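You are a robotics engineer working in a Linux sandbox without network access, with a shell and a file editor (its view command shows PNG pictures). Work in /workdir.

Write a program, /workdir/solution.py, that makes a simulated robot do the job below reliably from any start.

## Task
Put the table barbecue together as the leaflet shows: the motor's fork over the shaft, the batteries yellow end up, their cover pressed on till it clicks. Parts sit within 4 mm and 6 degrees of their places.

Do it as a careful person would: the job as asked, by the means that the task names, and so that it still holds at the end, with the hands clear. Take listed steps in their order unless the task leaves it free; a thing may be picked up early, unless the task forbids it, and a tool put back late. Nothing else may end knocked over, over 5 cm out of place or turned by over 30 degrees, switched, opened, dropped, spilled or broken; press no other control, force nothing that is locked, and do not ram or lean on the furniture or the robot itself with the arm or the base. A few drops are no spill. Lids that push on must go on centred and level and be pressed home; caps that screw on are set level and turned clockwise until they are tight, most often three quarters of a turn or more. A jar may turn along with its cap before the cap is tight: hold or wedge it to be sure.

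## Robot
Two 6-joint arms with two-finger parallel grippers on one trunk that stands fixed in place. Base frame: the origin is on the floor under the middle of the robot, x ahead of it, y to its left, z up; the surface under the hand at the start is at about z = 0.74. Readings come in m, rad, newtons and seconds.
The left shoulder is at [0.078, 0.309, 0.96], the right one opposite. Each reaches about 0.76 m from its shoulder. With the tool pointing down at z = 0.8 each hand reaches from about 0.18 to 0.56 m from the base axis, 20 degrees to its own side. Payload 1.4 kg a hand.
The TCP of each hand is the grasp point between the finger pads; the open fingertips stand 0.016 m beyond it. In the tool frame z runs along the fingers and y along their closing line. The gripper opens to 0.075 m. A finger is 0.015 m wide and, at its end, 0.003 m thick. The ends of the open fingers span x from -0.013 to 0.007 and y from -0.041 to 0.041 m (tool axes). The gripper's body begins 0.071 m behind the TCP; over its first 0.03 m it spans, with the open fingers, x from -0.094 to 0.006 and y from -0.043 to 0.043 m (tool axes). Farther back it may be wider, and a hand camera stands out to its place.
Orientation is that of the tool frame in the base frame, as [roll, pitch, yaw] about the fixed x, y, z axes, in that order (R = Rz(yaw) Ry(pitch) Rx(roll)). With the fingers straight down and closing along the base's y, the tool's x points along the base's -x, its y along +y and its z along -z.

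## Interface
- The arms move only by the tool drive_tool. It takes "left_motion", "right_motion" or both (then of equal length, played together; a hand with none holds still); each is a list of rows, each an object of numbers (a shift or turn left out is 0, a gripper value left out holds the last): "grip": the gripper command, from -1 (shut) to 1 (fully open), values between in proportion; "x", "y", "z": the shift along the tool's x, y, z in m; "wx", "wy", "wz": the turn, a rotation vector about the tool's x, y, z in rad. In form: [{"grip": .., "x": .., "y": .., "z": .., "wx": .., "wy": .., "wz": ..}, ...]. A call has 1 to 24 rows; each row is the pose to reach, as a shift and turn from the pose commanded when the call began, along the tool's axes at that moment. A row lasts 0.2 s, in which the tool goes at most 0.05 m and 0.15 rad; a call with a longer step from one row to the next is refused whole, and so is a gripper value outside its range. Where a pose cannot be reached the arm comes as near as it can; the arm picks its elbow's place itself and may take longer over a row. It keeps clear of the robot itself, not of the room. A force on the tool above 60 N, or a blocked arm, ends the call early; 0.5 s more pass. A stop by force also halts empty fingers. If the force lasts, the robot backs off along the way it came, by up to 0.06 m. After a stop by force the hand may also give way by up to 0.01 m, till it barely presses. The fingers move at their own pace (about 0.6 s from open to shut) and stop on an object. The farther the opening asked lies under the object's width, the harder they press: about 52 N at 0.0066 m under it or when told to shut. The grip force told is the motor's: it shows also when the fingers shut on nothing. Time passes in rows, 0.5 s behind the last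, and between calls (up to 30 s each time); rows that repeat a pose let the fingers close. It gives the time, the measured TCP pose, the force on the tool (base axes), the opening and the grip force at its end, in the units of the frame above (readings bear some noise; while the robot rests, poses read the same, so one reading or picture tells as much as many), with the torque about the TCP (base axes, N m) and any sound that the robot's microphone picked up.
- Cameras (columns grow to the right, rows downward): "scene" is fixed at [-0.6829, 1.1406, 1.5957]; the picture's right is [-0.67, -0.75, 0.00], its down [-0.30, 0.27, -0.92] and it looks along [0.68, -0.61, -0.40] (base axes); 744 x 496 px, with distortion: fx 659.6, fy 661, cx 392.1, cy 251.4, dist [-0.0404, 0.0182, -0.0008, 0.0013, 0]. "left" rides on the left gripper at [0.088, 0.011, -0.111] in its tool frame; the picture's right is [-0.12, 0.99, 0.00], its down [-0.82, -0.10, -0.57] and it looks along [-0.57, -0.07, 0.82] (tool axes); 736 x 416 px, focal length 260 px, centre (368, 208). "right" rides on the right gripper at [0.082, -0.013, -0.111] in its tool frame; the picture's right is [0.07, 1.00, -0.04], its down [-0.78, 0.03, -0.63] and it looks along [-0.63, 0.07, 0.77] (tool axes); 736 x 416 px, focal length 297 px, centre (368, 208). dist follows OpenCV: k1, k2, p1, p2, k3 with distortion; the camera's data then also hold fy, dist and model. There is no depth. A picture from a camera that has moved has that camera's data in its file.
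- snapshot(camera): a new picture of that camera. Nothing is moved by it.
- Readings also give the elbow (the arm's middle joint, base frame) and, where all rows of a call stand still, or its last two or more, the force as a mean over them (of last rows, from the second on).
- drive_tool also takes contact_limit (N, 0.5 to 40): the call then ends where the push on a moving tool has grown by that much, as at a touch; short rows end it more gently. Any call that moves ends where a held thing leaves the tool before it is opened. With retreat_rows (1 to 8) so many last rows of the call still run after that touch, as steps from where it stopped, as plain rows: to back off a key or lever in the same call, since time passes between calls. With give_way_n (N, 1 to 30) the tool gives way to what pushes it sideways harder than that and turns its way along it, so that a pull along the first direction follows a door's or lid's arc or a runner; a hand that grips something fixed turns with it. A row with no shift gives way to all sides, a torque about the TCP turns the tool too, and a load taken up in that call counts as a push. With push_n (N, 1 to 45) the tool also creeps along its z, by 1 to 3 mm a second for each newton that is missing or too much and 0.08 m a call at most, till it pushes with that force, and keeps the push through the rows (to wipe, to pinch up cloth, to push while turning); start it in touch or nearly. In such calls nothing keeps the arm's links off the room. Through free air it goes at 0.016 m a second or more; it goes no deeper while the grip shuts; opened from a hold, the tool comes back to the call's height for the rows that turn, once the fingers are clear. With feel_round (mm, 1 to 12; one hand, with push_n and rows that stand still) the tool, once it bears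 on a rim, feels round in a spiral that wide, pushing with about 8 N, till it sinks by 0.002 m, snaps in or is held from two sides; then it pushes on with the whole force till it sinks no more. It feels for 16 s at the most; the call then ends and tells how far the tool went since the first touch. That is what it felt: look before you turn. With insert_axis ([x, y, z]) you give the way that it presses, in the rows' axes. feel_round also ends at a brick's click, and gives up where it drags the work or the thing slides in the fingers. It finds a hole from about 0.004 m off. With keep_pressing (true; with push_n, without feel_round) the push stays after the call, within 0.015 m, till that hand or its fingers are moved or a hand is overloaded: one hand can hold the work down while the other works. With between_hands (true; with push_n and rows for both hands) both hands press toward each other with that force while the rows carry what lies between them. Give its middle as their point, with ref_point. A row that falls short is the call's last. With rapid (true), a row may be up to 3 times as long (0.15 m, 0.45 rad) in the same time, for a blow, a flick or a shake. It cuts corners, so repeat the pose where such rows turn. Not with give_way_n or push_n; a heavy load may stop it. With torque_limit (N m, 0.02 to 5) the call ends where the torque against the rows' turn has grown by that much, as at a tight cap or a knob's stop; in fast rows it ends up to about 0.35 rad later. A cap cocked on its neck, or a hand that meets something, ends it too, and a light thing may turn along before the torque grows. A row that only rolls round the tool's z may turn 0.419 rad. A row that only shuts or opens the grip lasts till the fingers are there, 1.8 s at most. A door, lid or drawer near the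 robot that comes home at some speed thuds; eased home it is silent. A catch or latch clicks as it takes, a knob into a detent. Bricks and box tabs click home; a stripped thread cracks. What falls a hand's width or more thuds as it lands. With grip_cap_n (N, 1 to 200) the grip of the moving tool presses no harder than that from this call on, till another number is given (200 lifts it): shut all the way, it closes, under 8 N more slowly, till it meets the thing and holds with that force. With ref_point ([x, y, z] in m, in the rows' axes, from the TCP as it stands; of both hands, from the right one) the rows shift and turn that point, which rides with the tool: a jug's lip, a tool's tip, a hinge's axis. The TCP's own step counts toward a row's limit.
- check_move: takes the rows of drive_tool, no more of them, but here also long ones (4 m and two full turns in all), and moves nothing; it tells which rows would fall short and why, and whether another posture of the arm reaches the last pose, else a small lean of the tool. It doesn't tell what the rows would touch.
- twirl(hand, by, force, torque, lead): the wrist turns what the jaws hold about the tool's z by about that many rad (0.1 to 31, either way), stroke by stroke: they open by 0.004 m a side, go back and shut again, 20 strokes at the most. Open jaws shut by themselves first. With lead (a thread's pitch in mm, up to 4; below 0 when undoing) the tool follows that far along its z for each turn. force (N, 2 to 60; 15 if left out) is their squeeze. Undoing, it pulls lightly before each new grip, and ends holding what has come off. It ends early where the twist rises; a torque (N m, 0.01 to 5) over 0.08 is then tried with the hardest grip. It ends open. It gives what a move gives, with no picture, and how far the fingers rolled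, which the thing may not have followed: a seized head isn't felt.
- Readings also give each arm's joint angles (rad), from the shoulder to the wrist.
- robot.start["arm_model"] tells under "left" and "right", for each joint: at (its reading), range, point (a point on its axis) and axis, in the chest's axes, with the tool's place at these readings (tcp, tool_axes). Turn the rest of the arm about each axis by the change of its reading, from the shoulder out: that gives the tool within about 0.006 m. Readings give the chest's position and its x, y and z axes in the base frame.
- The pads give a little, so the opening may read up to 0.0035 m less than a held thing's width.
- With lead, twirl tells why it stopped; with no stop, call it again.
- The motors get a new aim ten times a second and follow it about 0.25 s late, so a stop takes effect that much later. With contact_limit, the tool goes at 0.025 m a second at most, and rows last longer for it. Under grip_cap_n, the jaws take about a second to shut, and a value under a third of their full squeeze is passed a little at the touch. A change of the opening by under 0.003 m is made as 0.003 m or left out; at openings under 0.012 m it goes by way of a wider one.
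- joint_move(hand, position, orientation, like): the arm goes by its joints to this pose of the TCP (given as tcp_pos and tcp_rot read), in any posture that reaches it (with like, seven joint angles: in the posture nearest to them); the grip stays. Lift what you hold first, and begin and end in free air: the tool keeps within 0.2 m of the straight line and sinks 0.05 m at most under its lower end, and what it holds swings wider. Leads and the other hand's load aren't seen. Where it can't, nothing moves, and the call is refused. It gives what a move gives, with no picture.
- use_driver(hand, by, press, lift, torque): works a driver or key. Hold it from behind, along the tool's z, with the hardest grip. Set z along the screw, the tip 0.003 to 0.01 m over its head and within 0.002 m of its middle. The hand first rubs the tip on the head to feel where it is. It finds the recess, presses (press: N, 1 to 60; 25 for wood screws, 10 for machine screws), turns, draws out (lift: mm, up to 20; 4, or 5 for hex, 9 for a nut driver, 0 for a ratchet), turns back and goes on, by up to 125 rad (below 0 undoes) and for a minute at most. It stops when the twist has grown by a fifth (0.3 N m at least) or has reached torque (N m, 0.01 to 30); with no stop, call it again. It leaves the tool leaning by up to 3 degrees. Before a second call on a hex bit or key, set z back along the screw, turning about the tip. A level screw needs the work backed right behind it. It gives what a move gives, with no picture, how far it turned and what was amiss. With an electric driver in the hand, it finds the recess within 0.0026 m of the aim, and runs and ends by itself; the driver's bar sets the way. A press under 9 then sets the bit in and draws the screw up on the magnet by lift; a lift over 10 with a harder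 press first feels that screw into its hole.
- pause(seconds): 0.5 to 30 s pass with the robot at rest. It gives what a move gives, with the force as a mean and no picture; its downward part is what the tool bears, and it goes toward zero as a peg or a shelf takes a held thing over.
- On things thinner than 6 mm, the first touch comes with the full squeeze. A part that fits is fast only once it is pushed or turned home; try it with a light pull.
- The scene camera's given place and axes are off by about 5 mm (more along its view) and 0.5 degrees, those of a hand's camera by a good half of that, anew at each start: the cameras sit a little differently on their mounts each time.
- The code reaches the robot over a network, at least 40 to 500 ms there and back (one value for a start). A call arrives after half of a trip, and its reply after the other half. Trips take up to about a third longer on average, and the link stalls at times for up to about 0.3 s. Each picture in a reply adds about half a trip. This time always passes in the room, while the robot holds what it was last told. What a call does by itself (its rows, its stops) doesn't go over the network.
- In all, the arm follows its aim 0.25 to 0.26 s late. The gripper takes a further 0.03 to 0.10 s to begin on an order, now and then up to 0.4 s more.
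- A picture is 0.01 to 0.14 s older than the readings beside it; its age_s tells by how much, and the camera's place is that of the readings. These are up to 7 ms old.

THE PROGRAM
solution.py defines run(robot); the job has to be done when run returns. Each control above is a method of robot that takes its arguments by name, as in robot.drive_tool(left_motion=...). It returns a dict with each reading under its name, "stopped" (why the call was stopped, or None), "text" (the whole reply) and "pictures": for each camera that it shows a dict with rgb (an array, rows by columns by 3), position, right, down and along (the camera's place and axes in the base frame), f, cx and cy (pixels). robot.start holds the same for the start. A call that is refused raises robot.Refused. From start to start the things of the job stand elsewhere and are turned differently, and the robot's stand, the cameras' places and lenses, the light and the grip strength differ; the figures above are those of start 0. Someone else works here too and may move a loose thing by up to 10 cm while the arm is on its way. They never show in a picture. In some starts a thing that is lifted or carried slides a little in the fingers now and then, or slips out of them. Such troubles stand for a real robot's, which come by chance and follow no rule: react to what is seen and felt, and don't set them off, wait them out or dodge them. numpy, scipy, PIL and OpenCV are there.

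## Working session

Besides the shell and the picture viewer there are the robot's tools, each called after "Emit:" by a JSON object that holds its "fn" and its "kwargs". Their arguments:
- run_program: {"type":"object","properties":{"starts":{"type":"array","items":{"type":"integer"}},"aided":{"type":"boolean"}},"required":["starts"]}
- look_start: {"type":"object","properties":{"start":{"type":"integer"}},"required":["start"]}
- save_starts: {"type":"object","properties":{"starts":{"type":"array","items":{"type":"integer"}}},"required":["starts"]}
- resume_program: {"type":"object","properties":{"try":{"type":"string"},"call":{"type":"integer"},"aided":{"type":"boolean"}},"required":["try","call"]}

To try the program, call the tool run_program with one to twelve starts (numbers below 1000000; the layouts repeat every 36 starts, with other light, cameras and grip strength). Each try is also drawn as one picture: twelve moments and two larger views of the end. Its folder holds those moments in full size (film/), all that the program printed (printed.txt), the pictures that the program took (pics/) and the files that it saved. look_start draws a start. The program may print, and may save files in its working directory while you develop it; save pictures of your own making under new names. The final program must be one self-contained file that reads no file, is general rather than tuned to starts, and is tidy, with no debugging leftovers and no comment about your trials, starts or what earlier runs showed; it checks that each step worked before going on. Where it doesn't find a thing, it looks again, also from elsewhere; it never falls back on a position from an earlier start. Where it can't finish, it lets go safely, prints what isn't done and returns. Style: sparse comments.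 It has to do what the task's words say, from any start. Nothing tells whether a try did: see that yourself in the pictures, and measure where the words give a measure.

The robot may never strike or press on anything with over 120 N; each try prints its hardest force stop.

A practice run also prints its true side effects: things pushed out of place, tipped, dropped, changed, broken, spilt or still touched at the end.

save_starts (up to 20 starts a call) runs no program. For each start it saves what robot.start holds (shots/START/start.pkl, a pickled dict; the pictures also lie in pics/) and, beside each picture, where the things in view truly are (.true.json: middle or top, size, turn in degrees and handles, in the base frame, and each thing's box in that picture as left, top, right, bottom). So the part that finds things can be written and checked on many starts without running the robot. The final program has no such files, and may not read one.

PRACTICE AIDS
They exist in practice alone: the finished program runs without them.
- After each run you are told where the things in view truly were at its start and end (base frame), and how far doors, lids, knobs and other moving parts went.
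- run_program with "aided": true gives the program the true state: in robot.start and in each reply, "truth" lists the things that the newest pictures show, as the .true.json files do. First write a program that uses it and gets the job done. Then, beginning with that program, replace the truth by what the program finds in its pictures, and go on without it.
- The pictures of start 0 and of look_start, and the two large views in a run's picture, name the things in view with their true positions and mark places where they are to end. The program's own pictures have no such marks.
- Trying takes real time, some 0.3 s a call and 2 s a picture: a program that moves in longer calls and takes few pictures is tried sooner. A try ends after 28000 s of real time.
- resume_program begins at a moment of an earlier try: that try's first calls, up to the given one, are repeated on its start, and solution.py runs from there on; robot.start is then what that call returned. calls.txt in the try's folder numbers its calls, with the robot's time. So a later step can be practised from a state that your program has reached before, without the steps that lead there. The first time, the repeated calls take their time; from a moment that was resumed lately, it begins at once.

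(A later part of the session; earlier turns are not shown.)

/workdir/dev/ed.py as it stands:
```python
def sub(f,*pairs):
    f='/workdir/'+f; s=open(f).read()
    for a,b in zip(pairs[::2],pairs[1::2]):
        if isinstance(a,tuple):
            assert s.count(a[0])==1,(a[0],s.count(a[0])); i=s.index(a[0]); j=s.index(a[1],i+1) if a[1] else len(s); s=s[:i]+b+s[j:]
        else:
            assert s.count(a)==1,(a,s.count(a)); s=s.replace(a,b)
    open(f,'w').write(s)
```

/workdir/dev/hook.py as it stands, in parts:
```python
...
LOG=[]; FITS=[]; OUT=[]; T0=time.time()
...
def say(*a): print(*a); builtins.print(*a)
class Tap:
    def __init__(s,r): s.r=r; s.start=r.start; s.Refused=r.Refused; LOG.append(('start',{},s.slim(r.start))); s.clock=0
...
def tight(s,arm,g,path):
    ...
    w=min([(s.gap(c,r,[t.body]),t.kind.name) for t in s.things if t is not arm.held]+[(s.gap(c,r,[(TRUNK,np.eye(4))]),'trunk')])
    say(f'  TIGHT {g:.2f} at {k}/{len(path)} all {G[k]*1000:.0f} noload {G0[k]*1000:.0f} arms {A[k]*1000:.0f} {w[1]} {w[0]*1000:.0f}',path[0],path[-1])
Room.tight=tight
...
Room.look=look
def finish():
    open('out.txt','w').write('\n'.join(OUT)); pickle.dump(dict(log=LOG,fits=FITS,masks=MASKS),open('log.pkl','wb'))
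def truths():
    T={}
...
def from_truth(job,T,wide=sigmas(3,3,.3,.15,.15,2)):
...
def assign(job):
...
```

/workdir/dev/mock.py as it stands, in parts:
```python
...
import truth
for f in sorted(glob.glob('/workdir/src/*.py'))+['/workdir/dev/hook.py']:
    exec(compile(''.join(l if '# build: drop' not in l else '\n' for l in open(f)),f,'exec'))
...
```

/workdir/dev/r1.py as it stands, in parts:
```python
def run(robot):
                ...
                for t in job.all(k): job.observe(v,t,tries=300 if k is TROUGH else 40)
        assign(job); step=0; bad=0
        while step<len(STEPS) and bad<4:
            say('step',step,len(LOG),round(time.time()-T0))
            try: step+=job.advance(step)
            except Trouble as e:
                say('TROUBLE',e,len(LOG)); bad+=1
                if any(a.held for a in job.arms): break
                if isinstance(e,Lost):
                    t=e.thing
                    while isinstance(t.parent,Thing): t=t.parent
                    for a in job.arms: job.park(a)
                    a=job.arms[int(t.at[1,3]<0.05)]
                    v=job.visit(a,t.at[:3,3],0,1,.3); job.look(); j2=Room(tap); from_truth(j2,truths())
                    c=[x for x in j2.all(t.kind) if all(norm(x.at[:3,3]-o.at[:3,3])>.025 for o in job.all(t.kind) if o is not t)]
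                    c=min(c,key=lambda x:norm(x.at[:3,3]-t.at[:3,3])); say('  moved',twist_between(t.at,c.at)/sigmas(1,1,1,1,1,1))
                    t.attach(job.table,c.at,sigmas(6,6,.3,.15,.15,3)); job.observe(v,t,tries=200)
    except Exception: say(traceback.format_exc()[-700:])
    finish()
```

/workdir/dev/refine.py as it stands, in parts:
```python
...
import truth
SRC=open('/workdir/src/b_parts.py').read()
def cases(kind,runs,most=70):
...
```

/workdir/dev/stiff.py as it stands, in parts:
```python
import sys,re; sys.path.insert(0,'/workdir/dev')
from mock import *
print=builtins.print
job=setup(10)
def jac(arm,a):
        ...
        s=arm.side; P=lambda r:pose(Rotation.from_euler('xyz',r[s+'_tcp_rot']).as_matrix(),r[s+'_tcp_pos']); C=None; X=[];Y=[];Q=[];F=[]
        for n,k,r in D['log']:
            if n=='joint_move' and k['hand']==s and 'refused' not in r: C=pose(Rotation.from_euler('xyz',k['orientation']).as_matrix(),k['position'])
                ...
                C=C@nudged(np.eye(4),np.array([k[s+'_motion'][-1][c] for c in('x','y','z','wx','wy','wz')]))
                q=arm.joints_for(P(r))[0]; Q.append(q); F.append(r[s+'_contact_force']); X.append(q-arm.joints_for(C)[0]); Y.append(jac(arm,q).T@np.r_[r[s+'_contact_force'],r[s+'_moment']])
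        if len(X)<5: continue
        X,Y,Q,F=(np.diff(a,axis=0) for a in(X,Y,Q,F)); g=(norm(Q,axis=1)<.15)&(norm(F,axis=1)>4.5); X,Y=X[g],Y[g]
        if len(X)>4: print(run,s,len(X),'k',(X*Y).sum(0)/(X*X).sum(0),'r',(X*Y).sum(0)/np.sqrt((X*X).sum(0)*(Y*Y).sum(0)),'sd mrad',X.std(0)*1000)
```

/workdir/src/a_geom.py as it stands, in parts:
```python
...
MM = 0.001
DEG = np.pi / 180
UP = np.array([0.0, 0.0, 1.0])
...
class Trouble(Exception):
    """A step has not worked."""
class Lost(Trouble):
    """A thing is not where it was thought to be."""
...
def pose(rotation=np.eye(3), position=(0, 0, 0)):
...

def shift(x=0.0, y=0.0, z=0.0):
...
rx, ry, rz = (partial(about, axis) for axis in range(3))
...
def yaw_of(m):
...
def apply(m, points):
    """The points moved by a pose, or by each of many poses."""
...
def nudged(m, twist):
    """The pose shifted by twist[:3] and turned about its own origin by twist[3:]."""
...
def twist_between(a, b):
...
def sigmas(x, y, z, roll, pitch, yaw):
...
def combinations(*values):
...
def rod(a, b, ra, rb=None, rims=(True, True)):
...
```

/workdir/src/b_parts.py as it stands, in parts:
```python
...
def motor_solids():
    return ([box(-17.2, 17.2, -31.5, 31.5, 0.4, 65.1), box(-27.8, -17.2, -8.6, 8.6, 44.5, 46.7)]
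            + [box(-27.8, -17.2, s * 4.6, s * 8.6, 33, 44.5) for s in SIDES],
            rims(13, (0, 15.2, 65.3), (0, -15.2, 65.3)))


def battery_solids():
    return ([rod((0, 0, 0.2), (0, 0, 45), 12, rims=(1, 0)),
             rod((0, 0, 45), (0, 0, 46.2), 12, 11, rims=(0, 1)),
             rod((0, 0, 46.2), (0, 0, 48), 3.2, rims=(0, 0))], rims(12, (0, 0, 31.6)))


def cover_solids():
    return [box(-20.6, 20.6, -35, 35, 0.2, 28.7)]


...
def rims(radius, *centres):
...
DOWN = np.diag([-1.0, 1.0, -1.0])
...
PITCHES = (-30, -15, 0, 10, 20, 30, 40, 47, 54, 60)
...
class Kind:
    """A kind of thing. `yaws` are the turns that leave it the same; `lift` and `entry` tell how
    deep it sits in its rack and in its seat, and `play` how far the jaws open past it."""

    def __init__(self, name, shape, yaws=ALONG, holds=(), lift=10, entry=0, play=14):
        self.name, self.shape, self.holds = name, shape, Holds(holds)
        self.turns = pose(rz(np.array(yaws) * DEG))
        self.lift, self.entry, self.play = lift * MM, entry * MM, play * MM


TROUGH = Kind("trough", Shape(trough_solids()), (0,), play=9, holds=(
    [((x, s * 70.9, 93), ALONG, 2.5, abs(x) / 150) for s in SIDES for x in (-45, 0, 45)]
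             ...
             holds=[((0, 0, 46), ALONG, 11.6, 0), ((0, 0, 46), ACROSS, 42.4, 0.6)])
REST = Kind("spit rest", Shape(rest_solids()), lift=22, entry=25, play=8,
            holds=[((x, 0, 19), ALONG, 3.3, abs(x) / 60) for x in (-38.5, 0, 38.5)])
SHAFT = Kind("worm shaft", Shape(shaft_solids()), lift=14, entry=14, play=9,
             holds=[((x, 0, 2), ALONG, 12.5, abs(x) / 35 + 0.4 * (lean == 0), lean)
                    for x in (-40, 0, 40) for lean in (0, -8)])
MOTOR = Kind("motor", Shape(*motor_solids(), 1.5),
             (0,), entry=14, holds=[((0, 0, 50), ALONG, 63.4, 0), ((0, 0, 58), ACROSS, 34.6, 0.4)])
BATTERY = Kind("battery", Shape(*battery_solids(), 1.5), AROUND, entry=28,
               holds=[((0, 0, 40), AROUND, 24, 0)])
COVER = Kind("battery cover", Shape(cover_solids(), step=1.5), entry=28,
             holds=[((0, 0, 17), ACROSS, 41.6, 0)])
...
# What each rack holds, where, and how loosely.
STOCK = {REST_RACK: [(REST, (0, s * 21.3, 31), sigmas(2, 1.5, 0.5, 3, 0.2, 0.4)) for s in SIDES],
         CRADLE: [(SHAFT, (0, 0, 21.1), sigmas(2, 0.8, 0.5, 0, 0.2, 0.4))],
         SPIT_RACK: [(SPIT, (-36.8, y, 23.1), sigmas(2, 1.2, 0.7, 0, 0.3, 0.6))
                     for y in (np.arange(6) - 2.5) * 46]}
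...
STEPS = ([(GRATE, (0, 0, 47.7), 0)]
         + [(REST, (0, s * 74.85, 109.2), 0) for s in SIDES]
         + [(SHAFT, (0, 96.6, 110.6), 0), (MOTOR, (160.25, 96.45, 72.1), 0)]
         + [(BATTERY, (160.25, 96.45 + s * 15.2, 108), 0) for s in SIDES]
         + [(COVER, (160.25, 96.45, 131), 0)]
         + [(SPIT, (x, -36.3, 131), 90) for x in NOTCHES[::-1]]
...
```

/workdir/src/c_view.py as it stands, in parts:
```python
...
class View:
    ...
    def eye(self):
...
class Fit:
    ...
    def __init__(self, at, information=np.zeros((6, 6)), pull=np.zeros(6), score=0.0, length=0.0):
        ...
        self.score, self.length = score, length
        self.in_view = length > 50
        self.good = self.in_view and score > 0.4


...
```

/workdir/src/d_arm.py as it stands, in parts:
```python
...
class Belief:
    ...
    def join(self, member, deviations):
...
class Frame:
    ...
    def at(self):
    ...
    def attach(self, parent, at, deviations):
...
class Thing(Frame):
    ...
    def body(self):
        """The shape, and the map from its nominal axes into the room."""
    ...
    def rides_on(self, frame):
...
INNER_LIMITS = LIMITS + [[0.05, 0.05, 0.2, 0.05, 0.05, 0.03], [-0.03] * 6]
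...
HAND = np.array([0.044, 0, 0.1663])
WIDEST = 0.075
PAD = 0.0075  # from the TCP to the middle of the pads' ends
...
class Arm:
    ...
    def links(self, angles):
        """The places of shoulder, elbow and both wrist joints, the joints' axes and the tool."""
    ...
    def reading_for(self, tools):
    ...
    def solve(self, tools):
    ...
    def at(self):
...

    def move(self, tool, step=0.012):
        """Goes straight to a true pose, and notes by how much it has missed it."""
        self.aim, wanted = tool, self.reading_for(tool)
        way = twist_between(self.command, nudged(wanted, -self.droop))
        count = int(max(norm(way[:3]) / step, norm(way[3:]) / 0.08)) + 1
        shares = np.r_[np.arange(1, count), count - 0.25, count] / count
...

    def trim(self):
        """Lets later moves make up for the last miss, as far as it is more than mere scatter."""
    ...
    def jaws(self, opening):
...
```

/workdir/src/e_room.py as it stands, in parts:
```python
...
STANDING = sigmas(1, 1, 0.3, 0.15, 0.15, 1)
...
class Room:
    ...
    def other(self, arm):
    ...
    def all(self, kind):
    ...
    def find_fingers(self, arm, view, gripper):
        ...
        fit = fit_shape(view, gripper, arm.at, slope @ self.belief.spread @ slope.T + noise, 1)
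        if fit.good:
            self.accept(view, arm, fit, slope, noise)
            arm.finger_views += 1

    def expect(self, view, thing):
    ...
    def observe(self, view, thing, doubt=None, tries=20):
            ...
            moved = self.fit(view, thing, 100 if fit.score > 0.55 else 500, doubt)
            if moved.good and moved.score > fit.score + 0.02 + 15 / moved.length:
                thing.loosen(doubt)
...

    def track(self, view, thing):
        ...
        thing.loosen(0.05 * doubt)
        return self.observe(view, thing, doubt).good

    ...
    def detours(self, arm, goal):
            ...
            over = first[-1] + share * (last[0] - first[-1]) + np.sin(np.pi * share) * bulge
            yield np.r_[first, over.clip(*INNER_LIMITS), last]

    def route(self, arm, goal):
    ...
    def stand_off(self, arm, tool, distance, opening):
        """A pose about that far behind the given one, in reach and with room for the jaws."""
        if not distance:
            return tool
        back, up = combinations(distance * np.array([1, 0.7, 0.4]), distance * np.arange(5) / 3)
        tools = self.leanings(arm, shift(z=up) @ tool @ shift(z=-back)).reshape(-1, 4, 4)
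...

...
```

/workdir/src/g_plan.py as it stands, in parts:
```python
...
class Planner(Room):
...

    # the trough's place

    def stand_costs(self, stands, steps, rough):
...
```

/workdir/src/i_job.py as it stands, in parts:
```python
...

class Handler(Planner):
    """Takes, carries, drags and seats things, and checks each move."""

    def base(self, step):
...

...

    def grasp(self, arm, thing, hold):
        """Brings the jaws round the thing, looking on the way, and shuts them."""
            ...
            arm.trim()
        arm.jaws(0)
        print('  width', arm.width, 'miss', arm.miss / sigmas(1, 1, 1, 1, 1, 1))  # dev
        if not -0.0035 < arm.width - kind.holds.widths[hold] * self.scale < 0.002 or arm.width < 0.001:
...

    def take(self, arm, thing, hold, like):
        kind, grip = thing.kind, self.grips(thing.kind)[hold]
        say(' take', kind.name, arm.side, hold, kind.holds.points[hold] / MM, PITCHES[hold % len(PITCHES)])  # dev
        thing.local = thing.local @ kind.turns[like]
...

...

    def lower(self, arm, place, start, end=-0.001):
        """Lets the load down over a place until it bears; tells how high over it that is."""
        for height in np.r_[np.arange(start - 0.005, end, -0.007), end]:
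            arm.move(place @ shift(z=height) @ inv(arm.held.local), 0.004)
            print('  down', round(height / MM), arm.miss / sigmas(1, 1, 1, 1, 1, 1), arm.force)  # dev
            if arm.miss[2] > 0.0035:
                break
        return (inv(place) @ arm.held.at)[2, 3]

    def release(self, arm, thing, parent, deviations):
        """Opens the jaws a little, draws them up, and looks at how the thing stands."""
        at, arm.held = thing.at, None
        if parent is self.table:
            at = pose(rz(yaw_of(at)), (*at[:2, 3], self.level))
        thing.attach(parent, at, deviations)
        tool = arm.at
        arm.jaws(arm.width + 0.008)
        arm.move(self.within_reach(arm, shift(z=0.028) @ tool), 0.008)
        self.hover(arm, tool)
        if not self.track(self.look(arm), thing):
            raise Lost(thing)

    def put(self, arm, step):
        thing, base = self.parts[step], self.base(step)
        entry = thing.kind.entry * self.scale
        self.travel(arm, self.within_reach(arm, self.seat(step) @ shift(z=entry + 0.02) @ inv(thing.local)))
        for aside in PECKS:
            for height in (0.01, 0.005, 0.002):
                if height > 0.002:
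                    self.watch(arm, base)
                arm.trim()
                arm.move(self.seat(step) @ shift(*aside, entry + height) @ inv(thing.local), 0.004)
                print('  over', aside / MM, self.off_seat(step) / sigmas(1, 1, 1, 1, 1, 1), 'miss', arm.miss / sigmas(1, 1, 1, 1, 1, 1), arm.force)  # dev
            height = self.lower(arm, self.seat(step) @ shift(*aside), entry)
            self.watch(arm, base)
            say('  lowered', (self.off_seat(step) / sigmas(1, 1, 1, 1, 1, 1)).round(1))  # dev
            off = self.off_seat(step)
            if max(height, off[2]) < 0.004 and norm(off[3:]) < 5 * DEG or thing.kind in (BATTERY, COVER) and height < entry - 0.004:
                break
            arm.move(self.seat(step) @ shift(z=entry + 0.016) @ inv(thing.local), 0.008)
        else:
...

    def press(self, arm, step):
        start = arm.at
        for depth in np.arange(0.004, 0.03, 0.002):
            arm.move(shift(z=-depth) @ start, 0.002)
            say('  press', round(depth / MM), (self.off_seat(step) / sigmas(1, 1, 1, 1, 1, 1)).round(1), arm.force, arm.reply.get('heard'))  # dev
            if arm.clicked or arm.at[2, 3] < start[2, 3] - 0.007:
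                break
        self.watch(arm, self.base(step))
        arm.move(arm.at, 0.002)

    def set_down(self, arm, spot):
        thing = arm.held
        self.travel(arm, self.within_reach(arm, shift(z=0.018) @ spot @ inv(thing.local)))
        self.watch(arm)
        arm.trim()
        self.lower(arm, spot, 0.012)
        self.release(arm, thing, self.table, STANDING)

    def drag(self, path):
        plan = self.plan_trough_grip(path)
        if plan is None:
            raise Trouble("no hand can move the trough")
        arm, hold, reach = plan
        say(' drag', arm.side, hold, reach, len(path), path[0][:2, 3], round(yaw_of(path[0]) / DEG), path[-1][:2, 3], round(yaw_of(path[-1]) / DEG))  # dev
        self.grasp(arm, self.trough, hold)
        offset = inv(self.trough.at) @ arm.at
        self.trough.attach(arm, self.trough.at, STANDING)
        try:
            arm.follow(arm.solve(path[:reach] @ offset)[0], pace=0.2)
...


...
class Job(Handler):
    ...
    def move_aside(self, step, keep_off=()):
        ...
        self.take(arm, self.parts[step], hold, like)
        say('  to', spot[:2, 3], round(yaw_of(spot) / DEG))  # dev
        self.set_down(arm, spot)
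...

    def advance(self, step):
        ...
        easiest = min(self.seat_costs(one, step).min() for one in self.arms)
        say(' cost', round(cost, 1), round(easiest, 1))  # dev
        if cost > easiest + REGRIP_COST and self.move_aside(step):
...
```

```bash
cd /workdir && cat > /tmp/e.py <<'EOF'
import sys; sys.path.insert(0,'/workdir/dev')
from ed import sub
sub('dev/stiff.py',('        if len(X)<5: continue',None),'',"for n,k,r in D['log']:","for i,(n,k,r) in enumerate(D['log']):","r[s+'_moment']])\n","""r[s+'_moment']])
                if len(X)>1 and (norm(X[-1]-X[-2])>.022 and norm(Q[-1]-Q[-2])<.15): print(i,s[0],'q',q,'dq',((X[-1]-X[-2])*1000).round(),'tau/N',jac(arm,q)[2],'f',F[-1],'clear %.0f'%(job.clearance(arm,q,.02,ignore=job.things)*1000))
""")
EOF
python /tmp/e.py; python dev/stiff.py 014_start25 | head -n 14;  python dev/stiff.py 011_start22 012_start17 014_start19 | head -n 16
```

```text
78 l q [-0.77  0.71 -0.28 -0.4  -0.02 -0.99] dq [  3.   3. -14.  16.  -4.  -2.] tau/N [-0.   -0.39 -0.22  0.03  0.03  0.  ] f [0.3, 0.6, 0.7] clear 40
84 l q [-0.75  0.28  0.52 -0.79 -0.   -1.78] dq [  0.  -8.   8.  -4.  -7. -26.] tau/N [-0.   -0.29 -0.22 -0.01  0.04  0.  ] f [3.1, -1.7, -0.2] clear 29
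188 l q [-0.31  0.74 -0.24 -0.7   0.24  0.81] dq [  2.   5. -16.  14.   1.  -3.] tau/N [-0.   -0.44 -0.26 -0.02  0.01 -0.  ] f [1.6, 0.0, -1.0] clear 54
203 l q [-1.06  0.69 -0.4  -0.59  0.    0.11] dq [ -1. -11.  19. -19.   3.  -0.] tau/N [-0.   -0.45 -0.28 -0.03 -0.    0.  ] f [-1.8, 2.8, -2.8] clear 31
116 r q [ 0.7   0.73 -0.6  -0.3  -0.01 -0.06] dq [  0. -14.  25. -16.   0.   0.] tau/N [ 0.   -0.42 -0.25  0.    0.   -0.  ] f [2.0, 1.6, 0.6] clear 56
142 r q [ 1.05  0.68 -0.51 -0.48 -0.14 -0.38] dq [ -3. -10.  19. -16.   1.   6.] tau/N [ 0.   -0.45 -0.29 -0.04 -0.01  0.  ] f [2.5, 4.2, 1.0] clear 28
165 r q [ 0.61  0.78 -0.36 -0.59  0.13  0.  ] dq [ -0.  -7.  18. -17.   1.  -6.] tau/N [ 0.   -0.43 -0.25  0.    0.02 -0.01] f [0.1, 0.7, -0.3] clear 35
167 r q [ 0.59  0.7  -0.46 -0.41  0.13  0.02] dq [  3.  -8.  22. -18.  -3.  -7.] tau/N [ 0.   -0.42 -0.25  0.    0.02 -0.01] f [-1.3, -0.7, -1.0] clear 67
225 r q [ 0.28  1.09 -0.52 -1.29 -0.38 -0.35] dq [ 0.  7. -5. 24.  1. -5.] tau/N [ 0.   -0.6  -0.36 -0.12 -0.04  0.  ] f [3.2, 0.3, -1.2] clear 44
233 r q [ 0.5  -0.43  1.   -1.38  0.27  0.28] dq [ -1.  -0.  -5. -29.   4.  -1.] tau/N [ 0.   -0.27 -0.38 -0.14  0.02  0.  ] f [-1.4, -0.8, 6.4] clear 34
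241 r q [ 0.5  -0.43  1.   -1.39  0.27  0.28] dq [  4.  -3.   2. -40.   2.  -8.] tau/N [ 0.   -0.27 -0.38 -0.15  0.02  0.  ] f [-1.7, -2.6, 8.3] clear 34
249 r q [ 0.5  -0.44  1.   -1.37  0.27  0.28] dq [  1.  -4.   1. -37.   2.  -2.] tau/N [ 0.   -0.27 -0.38 -0.14  0.02  0.  ] f [-0.6, -0.3, 3.9] clear 32
251 r q [ 0.5  -0.45  0.93 -1.24  0.27  0.28] dq [-2.  6.  5. 28.  1.  3.] tau/N [ 0.   -0.27 -0.38 -0.14  0.02  0.  ] f [0.5, 0.0, -2.9] clear 28
257 r q [ 0.51 -0.42  0.99 -1.38  0.26  0.27] dq [  1.  -2.   0. -36.  -2.  -6.] tau/N [ 0.   -0.27 -0.38 -0.14  0.02  0.  ] f [-1.7, -2.3, 7.1] clear 34
26 r q [ 0.61  0.66 -0.36 -0.37  0.16  1.04] dq [  1.   9. -13.  15.   3.   0.] tau/N [ 0.   -0.41 -0.24  0.01 -0.01 -0.  ] f [-5.1, -3.1, -3.5] clear 58
49 r q [-0.1   0.64  0.08 -0.44 -0.05 -0.02] dq [  0.  -2.   9. -20.  -4.   2.] tau/N [-0.   -0.27 -0.12  0.11 -0.01  0.  ] f [2.3, 0.1, -2.9] clear 44
109 r q [ 0.31  0.9  -0.62 -0.39  0.53  1.3 ] dq [  0.  -8.  17. -13.   1.   2.] tau/N [ 0.   -0.47 -0.27 -0.02  0.05 -0.  ] f [2.7, 0.7, -0.8] clear 82
145 r q [ 0.1   0.88 -0.62 -0.24  0.02 -1.58] dq [  0.  -4. -19.  23.   0.  -0.] tau/N [ 0.   -0.45 -0.25  0.    0.05  0.  ] f [3.7, -0.6, 9.4] clear 89
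147 r q [ 0.1   0.89 -0.66 -0.22  0.02 -1.58] dq [  1.   4.  15. -19.   0.  -2.] tau/N [ 0.   -0.45 -0.25  0.    0.05  0.  ] f [-4.7, -1.1, -3.2] clear 91
150 r q [ 0.1   0.88 -0.63 -0.23  0.02 -1.58] dq [  1.   7.  18. -23.   0.  -1.] tau/N [ 0.   -0.45 -0.25  0.    0.05  0.  ] f [-2.1, -2.0, -4.3] clear 89
151 r q [ 0.1   0.87 -0.61 -0.25  0.02 -1.58] dq [ -0.  -8. -14.  20.  -0.   0.] tau/N [ 0.   -0.45 -0.25  0.    0.05  0.  ] f [-6.3, -0.3, 5.1] clear 88
154 r q [ 0.09  0.88 -0.63 -0.24  0.02 -1.58] dq [ -1.  -5. -16.  18.  -0.   1.] tau/N [ 0.   -0.45 -0.25  0.    0.05  0.  ] f [2.8, 0.0, 9.3] clear 90
184 r q [ 0.33  0.57 -0.23 -0.8  -0.6  -0.9 ] dq [  1.  -4.  -1. -33. -20.  -3.] tau/N [ 0.   -0.47 -0.33 -0.08 -0.06 -0.  ] f [-0.8, -1.3, 4.1] clear 69
185 r q [ 0.33  0.58 -0.23 -0.78 -0.59 -0.9 ] dq [-2.  2.  2. 21. 10.  2.] tau/N [ 0.   -0.47 -0.32 -0.07 -0.06 -0.  ] f [0.1, -0.6, 2.4] clear 70
64 r q [ 0.97  0.92 -0.54 -0.39 -0.   -0.17] dq [  0.  -2.   1. -12.   5. -33.] tau/N [ 0.   -0.42 -0.21  0.04  0.01  0.  ] f [-3.3, -4.5, -2.1] clear 26
91 r q [ 0.66  0.66 -0.35 -0.52  0.01  0.14] dq [  1.   9.  10. -19.  -3.  -3.] tau/N [ 0.   -0.42 -0.26 -0.01 -0.01  0.  ] f [0.7, 0.2, -1.3] clear 52
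66 r q [ 0.99  0.89 -0.48 -0.54 -0.3  -1.1 ] dq [  3.  -2.  -2.  25.  11. -31.] tau/N [ 0.   -0.47 -0.26 -0.01 -0.01  0.  ] f [-5.1, -8.6, 0.8] clear 42
```

```bash
cd /workdir && cat > /tmp/e.py <<'EOF'
import sys; sys.path.insert(0,'/workdir/dev')
from ed import sub
sub('src/b_parts.py',('def battery_solids','def cover_solids'),'''def battery_solids():
    return ([rod((0, 0, 0.2), (0, 0, 45.6), 12.3, rims=(1, 0)),
             rod((0, 0, 45.6), (0, 0, 46.5), 12.3, 11.4, rims=(0, 1))], rims(12.3, (0, 0, 32.3)))


''','AROUND, 24, 0','AROUND, 25, 0','31.5, 0.4, 65.1)','31.5, 0.6, 65)','(0, 15.2, 65.3), (0, -15.2, 65.3)','(0, 15.2, 65.1), (0, -15.2, 65.1)',
'AROUND, entry=28','AROUND, entry=30','lift=22, entry=25','lift=22, entry=27','(0,), entry=14, holds','(0,), entry=12.5, holds',
'lift=10, entry=0, play=14):','lift=10, entry=0, play=14, plain=0.4):','        self.turns = pose(rz(np.array(yaws) * DEG))','        self.turns, self.plain = pose(rz(np.array(yaws) * DEG)), plain',
'lift=14, entry=14, play=9,','lift=14, entry=11, play=9, plain=0.28,','(0,), play=9, holds=(','(0,), play=9, plain=0.35, holds=(',
'(0, s * 21.3, 31)','(0, s * 21.2, 31.8)','(0, 0, 21.1)','(0, 0, 21.9)','(-36.8, y, 23.1)','(-36.8, y, 23.5)','ALONG, 12.5, abs','ALONG, 13.4, abs',
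'''how far the jaws open past it."""''','''how far the jaws open past it. It counts
    as seen when the share `plain` of its edges is found."""''')
sub('src/c_view.py','''        self.in_view = length > 50
        self.good = self.in_view and score > 0.4
''','''
    def over(self, score):
        return self.length > 50 and self.score > score
''')
sub('src/e_room.py','''        if fit.good:
            self.accept(view, arm''','''        if fit.over(0.4):
            self.accept(view, arm''',
'''            if moved.good and moved.score > fit.score + 0.02 + 15 / moved.length:''','''            if moved.over(max(thing.kind.plain, fit.score + 0.02 + 15 / fit.length)):''',
'''        if fit.good:
            self.accept(view, thing, fit, *self.expect(view, thing))
        return fit
''','''        seen = fit.over(thing.kind.plain)
        if seen:
            self.accept(view, thing, fit, *self.expect(view, thing))
        return seen
''','self.observe(view, thing, doubt).good','self.observe(view, thing, doubt)',
'''            yield np.r_[first, over.clip(*INNER_LIMITS), last]
''','''            path = np.r_[first, over.clip(*INNER_LIMITS), last]
            outward = ((arm.links(path)[0][:, 3] - arm.foot) * rz(path[:, 0])[..., 0]).sum(1)
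            if outward.min() > min(0.09, *outward[[0, -1]]) - 0.01:
                yield path
''')
sub('src/d_arm.py','WIDEST = 0.075','STIFFNESS = np.array([80, 80, 80, 11, 11, 11])\nWIDEST = 0.075',
'''    def move(self, tool, step=0.012):
        """Goes straight to a true pose, and notes by how much it has missed it."""
        self.aim, wanted = tool, self.reading_for(tool)
        way = twist_between(self.command, nudged(wanted, -self.droop))
''','''    def move(self, tool, step=0.012, push=0.0):
        """Goes straight to a true pose, and notes by how much it has missed it. With `push` the
        soft joints are wound up so that the fingertips bear straight down with so many newtons."""
        self.aim, wanted = tool, self.reading_for(tool)
        wrench = np.r_[-UP, np.cross(UP, 0.012 * tool[:3, 2])] * push
        give = self.effects[:, :6] @ (wrench @ self.effects[:, :6] / STIFFNESS)
        way = twist_between(self.command, nudged(wanted, give - self.droop))
''')
sub('src/g_plan.py','''    # the trough's place
''','''    def plan_pull(self, thing):
        """An arm, where its shut fingertips go on the thing's top, and the way they draw it."""
        corners = [apply(thing.body[1], hull) for hull in thing.kind.shape.hulls]
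        middle, points = apply(thing.body[1], thing.kind.shape.middle), []
        for top in (hull[hull[:, 2] > hull[:, 2].max() - 0.0015] for hull in corners):
            points += [top.mean(0)] + list(0.35 * top.mean(0) + 0.65 * top[::len(top) // 4 or 1])
        outline = footprint(apply(thing.body[1], thing.kind.shape.probes))
        free = self.free_map([t.body for t in self.things if t is not thing], outline[:, 2].min() - self.level)
        plans = []
        for arm in self.arms:
            radial = np.arctan2(*(middle - arm.foot)[1::-1])
            index, yaw, pitch = combinations(range(len(points)), radial + np.array([0, 0.2, -0.2]),
                                             np.arange(10, 63, 4) * DEG)
            tips = np.array(points)[index]
            tools = pose(rz(yaw) @ ry(-pitch) @ DOWN, tips) @ shift(-0.0063, 0, -0.015)
            costs = self.strain(arm, tools, 0.012) + pitch + 20 * norm(tips - middle, axis=1)
            for heading in radial + np.arange(-1.2, 1.3, 0.3):
                way = -np.arange(11)[:, None] * 0.01 * rz(heading)[:, 0]
                room = least_on(free, pose(position=way), outline)
                way = way[:np.cumprod(room >= min(0.025, room[0] - CELL)).sum()]
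                gain = norm(middle - arm.foot) - norm(middle + way[-1] - arm.foot)
                for k in np.argsort(costs)[:min(12, np.isfinite(costs).sum()) * (gain > 0.008)]:
                    angles = arm.solve(pose(position=way) @ tools[k])[0]
                    if (self.clearance(arm, angles, 0.006, ignore=[thing]).min() > 0.001
                            and self.clearance(arm, angles[0], 0.006) > -0.002):
                        plans.append((costs[k] - 60 * gain, arm, tools[k], way[-1]))
                        break
        return min(plans, key=lambda plan: plan[0])[1:] if plans else None

    # the trough's place
''')
sub('src/i_job.py',('PECKS = ','\n\nclass Handler'),'OFFSETS = np.transpose(combinations(*[np.arange(-3.2, 3.3, 0.4) * MM] * 2))\n',
('    def lower(self','    def release('),'''    def lower(self, arm, place, start, end=-0.001):
        """Lets the load down over a place until it bears; tells how high over it that is."""
        for height in np.r_[np.arange(start - 0.003, end, -0.005), end]:
            arm.move(place @ shift(z=height) @ inv(arm.held.local), 0.004)
            print('  down', round(height / MM), arm.miss / sigmas(1, 1, 1, 1, 1, 1), arm.force)  # dev
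            if arm.miss[2] > 0.003:
                break
        return (inv(place) @ arm.held.at)[2, 3]

    def insert(self, arm, base, seat, entry, home=0.003):
        """Lets the load into a seat on `base`. Where it lands on the rim, it is lifted and tried
        at the likeliest spot that is left."""
        thing, rim = arm.held, entry * self.scale
        chances = np.exp(-0.5 * (norm(OFFSETS, axis=1) / 0.0013) ** 2)

        def tool(aside, height):
            return self.within_reach(arm, base.at @ seat @ shift(*aside, height) @ inv(thing.local))

        def off():
            return twist_between(np.eye(4), inv(base.at @ seat) @ thing.at)

        self.travel(arm, tool((0, 0), rim + 0.02))
        for attempt in range(24):
            aside = OFFSETS[chances.argmax()]
            for height in (0.012, 0.007, 0.003)[attempt > 0:]:
                if attempt % 3 == 0 and height > 0.003:
                    self.watch(arm, base)
                if attempt == 0 or height == 0.003:
                    arm.trim()
                arm.move(tool(aside, rim + height), 0.004)
                print('  over', aside / MM, off() / sigmas(1, 1, 1, 1, 1, 1), 'miss', arm.miss / sigmas(1, 1, 1, 1, 1, 1), arm.force)  # dev
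            chances *= 1 - 0.8 * np.exp(-0.5 * (norm(OFFSETS - off()[:2], axis=1) / 0.0006) ** 2)
            height = self.lower(arm, base.at @ seat @ shift(*aside), rim, home - 0.004)
            if height < home + 0.001:
                self.watch(arm, base)
                print('  lowered', (off() / sigmas(1, 1, 1, 1, 1, 1)).round(1))  # dev
                if off()[2] < home + 0.001 and norm(off()[3:]) < 4 * DEG:
                    return
            note('x')  # dev
            rim = max(rim, min(height, entry * self.scale + 0.004))
            arm.move(tool(aside, rim + 0.012), 0.008)
        raise Trouble(f"the {thing.kind.name} does not go into its seat")

''',('    def put(self','    def press('),'''    def put(self, arm, step):
        thing, base = self.parts[step], self.base(step)
        self.insert(arm, base, inv(base.at) @ self.seat(step), thing.kind.entry,
                    0.008 if thing.kind is COVER else 0.003)
        if thing.kind is COVER:
            self.press(arm, step)
        self.release(arm, thing, base, sigmas(1.2, 1.2, 1.5, 1.5, 1.5, 1.5))
        print('  end', thing.kind.name, (self.off_seat(step) / sigmas(1, 1, 1, 1, 1, 1)).round(1))  # dev

''',('    def press(','    def set_down('),'''    def press(self, arm, step):
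        start = arm.at
        for push in range(6, 50, 4):
            arm.move(start, 0.002, push)
            say('  press', push, (self.off_seat(step) / sigmas(1, 1, 1, 1, 1, 1)).round(1), arm.force, arm.reply.get('heard'))  # dev
            if arm.clicked or norm(arm.miss[:3]) > 0.009:
                break
        self.watch(arm, self.base(step))
        arm.move(arm.at, 0.002)

    def pull(self, thing):
        """Draws a thing nearer, with the fingertips on its top."""
        plan = self.plan_pull(thing)
        if plan is None:
            raise Trouble(f"no hand can get at the {thing.kind.name}")
        arm, tool, way = plan
        note(f'pull:{norm(way) / MM:.0f}@{np.degrees(np.arccos(-tool[2, 2])):.0f}')  # dev
        touch = inv(thing.at) @ tool
        self.approach(arm, thing, touch, 0.006, 0.003)
        tool = thing.at @ touch
        arm.move(tool, 0.004, push=4)
        print('  pull', arm.miss / sigmas(1, 1, 1, 1, 1, 1), arm.force)  # dev
        arm.move(shift(*way) @ tool, 0.006, push=4)
        print('  pull', arm.miss / sigmas(1, 1, 1, 1, 1, 1), arm.force)  # dev
        thing.attach(self.table, shift(*(arm.at - tool)[:2, 3]) @ thing.at, sigmas(5, 5, 0.3, 0.2, 0.2, 9))
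        self.withdraw(arm, thing)

''',('    def grasp(','        arm.jaws(0)\n'),'''    def approach(self, arm, thing, grip, opening, short=0):
        """Brings the jaws to a pose on the thing, looking on the way."""
        planned = thing.at @ grip
        self.park(self.other(arm))
        self.hover(arm, planned)
        for back in (0.03, short):
            if not self.track(self.look(arm), thing):
                raise Lost(thing)
            change = twist_between(planned, thing.at @ grip)
            if norm(change[:3]) > 0.012 or norm(change[3:]) > 8 * DEG:
                raise Trouble(f"the {thing.kind.name} has moved")
            if back > short:
                arm.jaws(opening)
            arm.trim()
            arm.move(self.stand_off(arm, thing.at @ grip, back, opening), 0.008)

    def grasp(self, arm, thing, hold):
        kind = thing.kind
        self.approach(arm, thing, self.grips(kind)[hold], self.opening(kind, hold))
''','''        tool = arm.at
        arm.jaws(arm.width + 0.008)
''','''        arm.jaws(arm.width + 0.008)
        self.withdraw(arm, thing)

    def withdraw(self, arm, thing):
        tool = arm.at
''',"say(' take', kind.name, arm.side, hold, kind.holds.points[hold] / MM, PITCHES[hold % len(PITCHES)])","note(f'{kind.name.split()[-1]}:{arm.side[0]}{hold}@{PITCHES[hold % len(PITCHES)]}')",
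"say(' drag', arm.side, hold, reach, len(path), path[0][:2, 3], round(yaw_of(path[0]) / DEG), path[-1][:2, 3], round(yaw_of(path[-1]) / DEG))","note(f'drag:{arm.side[0]}{reach}/{len(path)}>{yaw_of(path[-1]) / DEG:.0f}')",
"say('  to', spot[:2, 3], round(yaw_of(spot) / DEG))","note('aside')","say(' cost'","print(' cost'")
sub('src/e_room.py','        if not distance:\n            return tool\n','        if distance < 0.01:\n            return shift(z=distance) @ tool\n')
sub('dev/hook.py','class Tap:','''NOTES=[]
def note(a): print('NOTE',a,len(LOG)); NOTES.append(a)
class Tap:''','def finish():\n','''def finish():
    say(' '.join(NOTES),f'{time.time()-T0:.0f}s')
''',"say(f'  TIGHT","print(f'  TIGHT")
sub('dev/r1.py',('        assign(job); step=0',None),'''        assign(job); step=0; bad=0
        while step<len(STEPS) and bad<5:
            print('step',step,len(LOG),round(time.time()-T0))
            try: step+=job.advance(step)
            except Trouble as e:
                note(f'[{e} #{len(LOG)}]'); bad+=1
                for a in job.arms:
                    if isinstance(e,Lost) and a.held is e.thing:
                        t=a.held; a.held=None; note(f'DROP h={(t.at[2,3]-job.level)*1000:.0f}'); t.attach(job.table,pose(rz(yaw_of(t.at)),(*t.at[:2,3],job.level)),STANDING)
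                        job.look(a); job.visit(a,t.at[:3,3],0,1,.25); job.look()
                        tt=min(truths()[t.kind.name.split()[-1]],key=lambda x:norm(x['centre']-t.at[:3,3])); say(tt); bad=9
                if bad==9 or any(a.held for a in job.arms): break
                if isinstance(e,Lost):
                    t=e.thing
                    if t is not job.trough and t.rides_on(job.trough): step+=1; continue
                    while isinstance(t.parent,Thing): t=t.parent
                    for a in job.arms: job.park(a)
                    a=job.arms[int(t.at[1,3]<0.05)]
                    v=job.visit(a,t.at[:3,3],0,1,.3); job.look(); j2=Room(tap); from_truth(j2,truths())
                    c=[x for x in j2.all(t.kind) if all(norm(x.at[:3,3]-o.at[:3,3])>.025 for o in job.all(t.kind) if o is not t)]
                    c=min(c,key=lambda x:norm(x.at[:3,3]-t.at[:3,3])); note(f'moved{(twist_between(t.at,c.at)/sigmas(1,1,1,1,1,1)).round()[[0,1,5]]}')
                    t.attach(job.table,c.at,sigmas(6,6,.3,.15,.15,3)); t.local[2,3]=0; job.observe(v,t,tries=200)
    except Exception: say(traceback.format_exc()[-700:])
    finish()
''')
EOF
python /tmp/e.py; python dev/mock.py 17,27,4,21 | sed 's/\(spL[0-9]* \)\{5\}/5x/';python dev/build.py hook r1
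```

```text
17 11s grR10 [trR0 0.36,0.01,-135] reR10 reR10 shR13 moR0 baR0 baR40 FAIL no hand can bring the battery cover to its seat
27 14s grL10 (moL0) [trL0 0.36,0.06,-160] reR10 reR30 shR8 moL10 baR0 baL30 FAIL no hand can bring the battery cover to its seat
4 24s grR54 [trR47 0.66,-0.09,-81] [trR40 0.66,-0.00,-126] [trL47 0.40,0.01,-153] reR10 reR20 shR13 moR0 baR0 baR40 FAIL no hand can bring the battery cover to its seat
21 13s grL30 [trL20 0.36,0.05,-173] reR10 reR30 shR8 moR10 baR40 baR20 coR40 5xspL10 FAIL no hand can bring the cog guard to its seat
1860 lines
```

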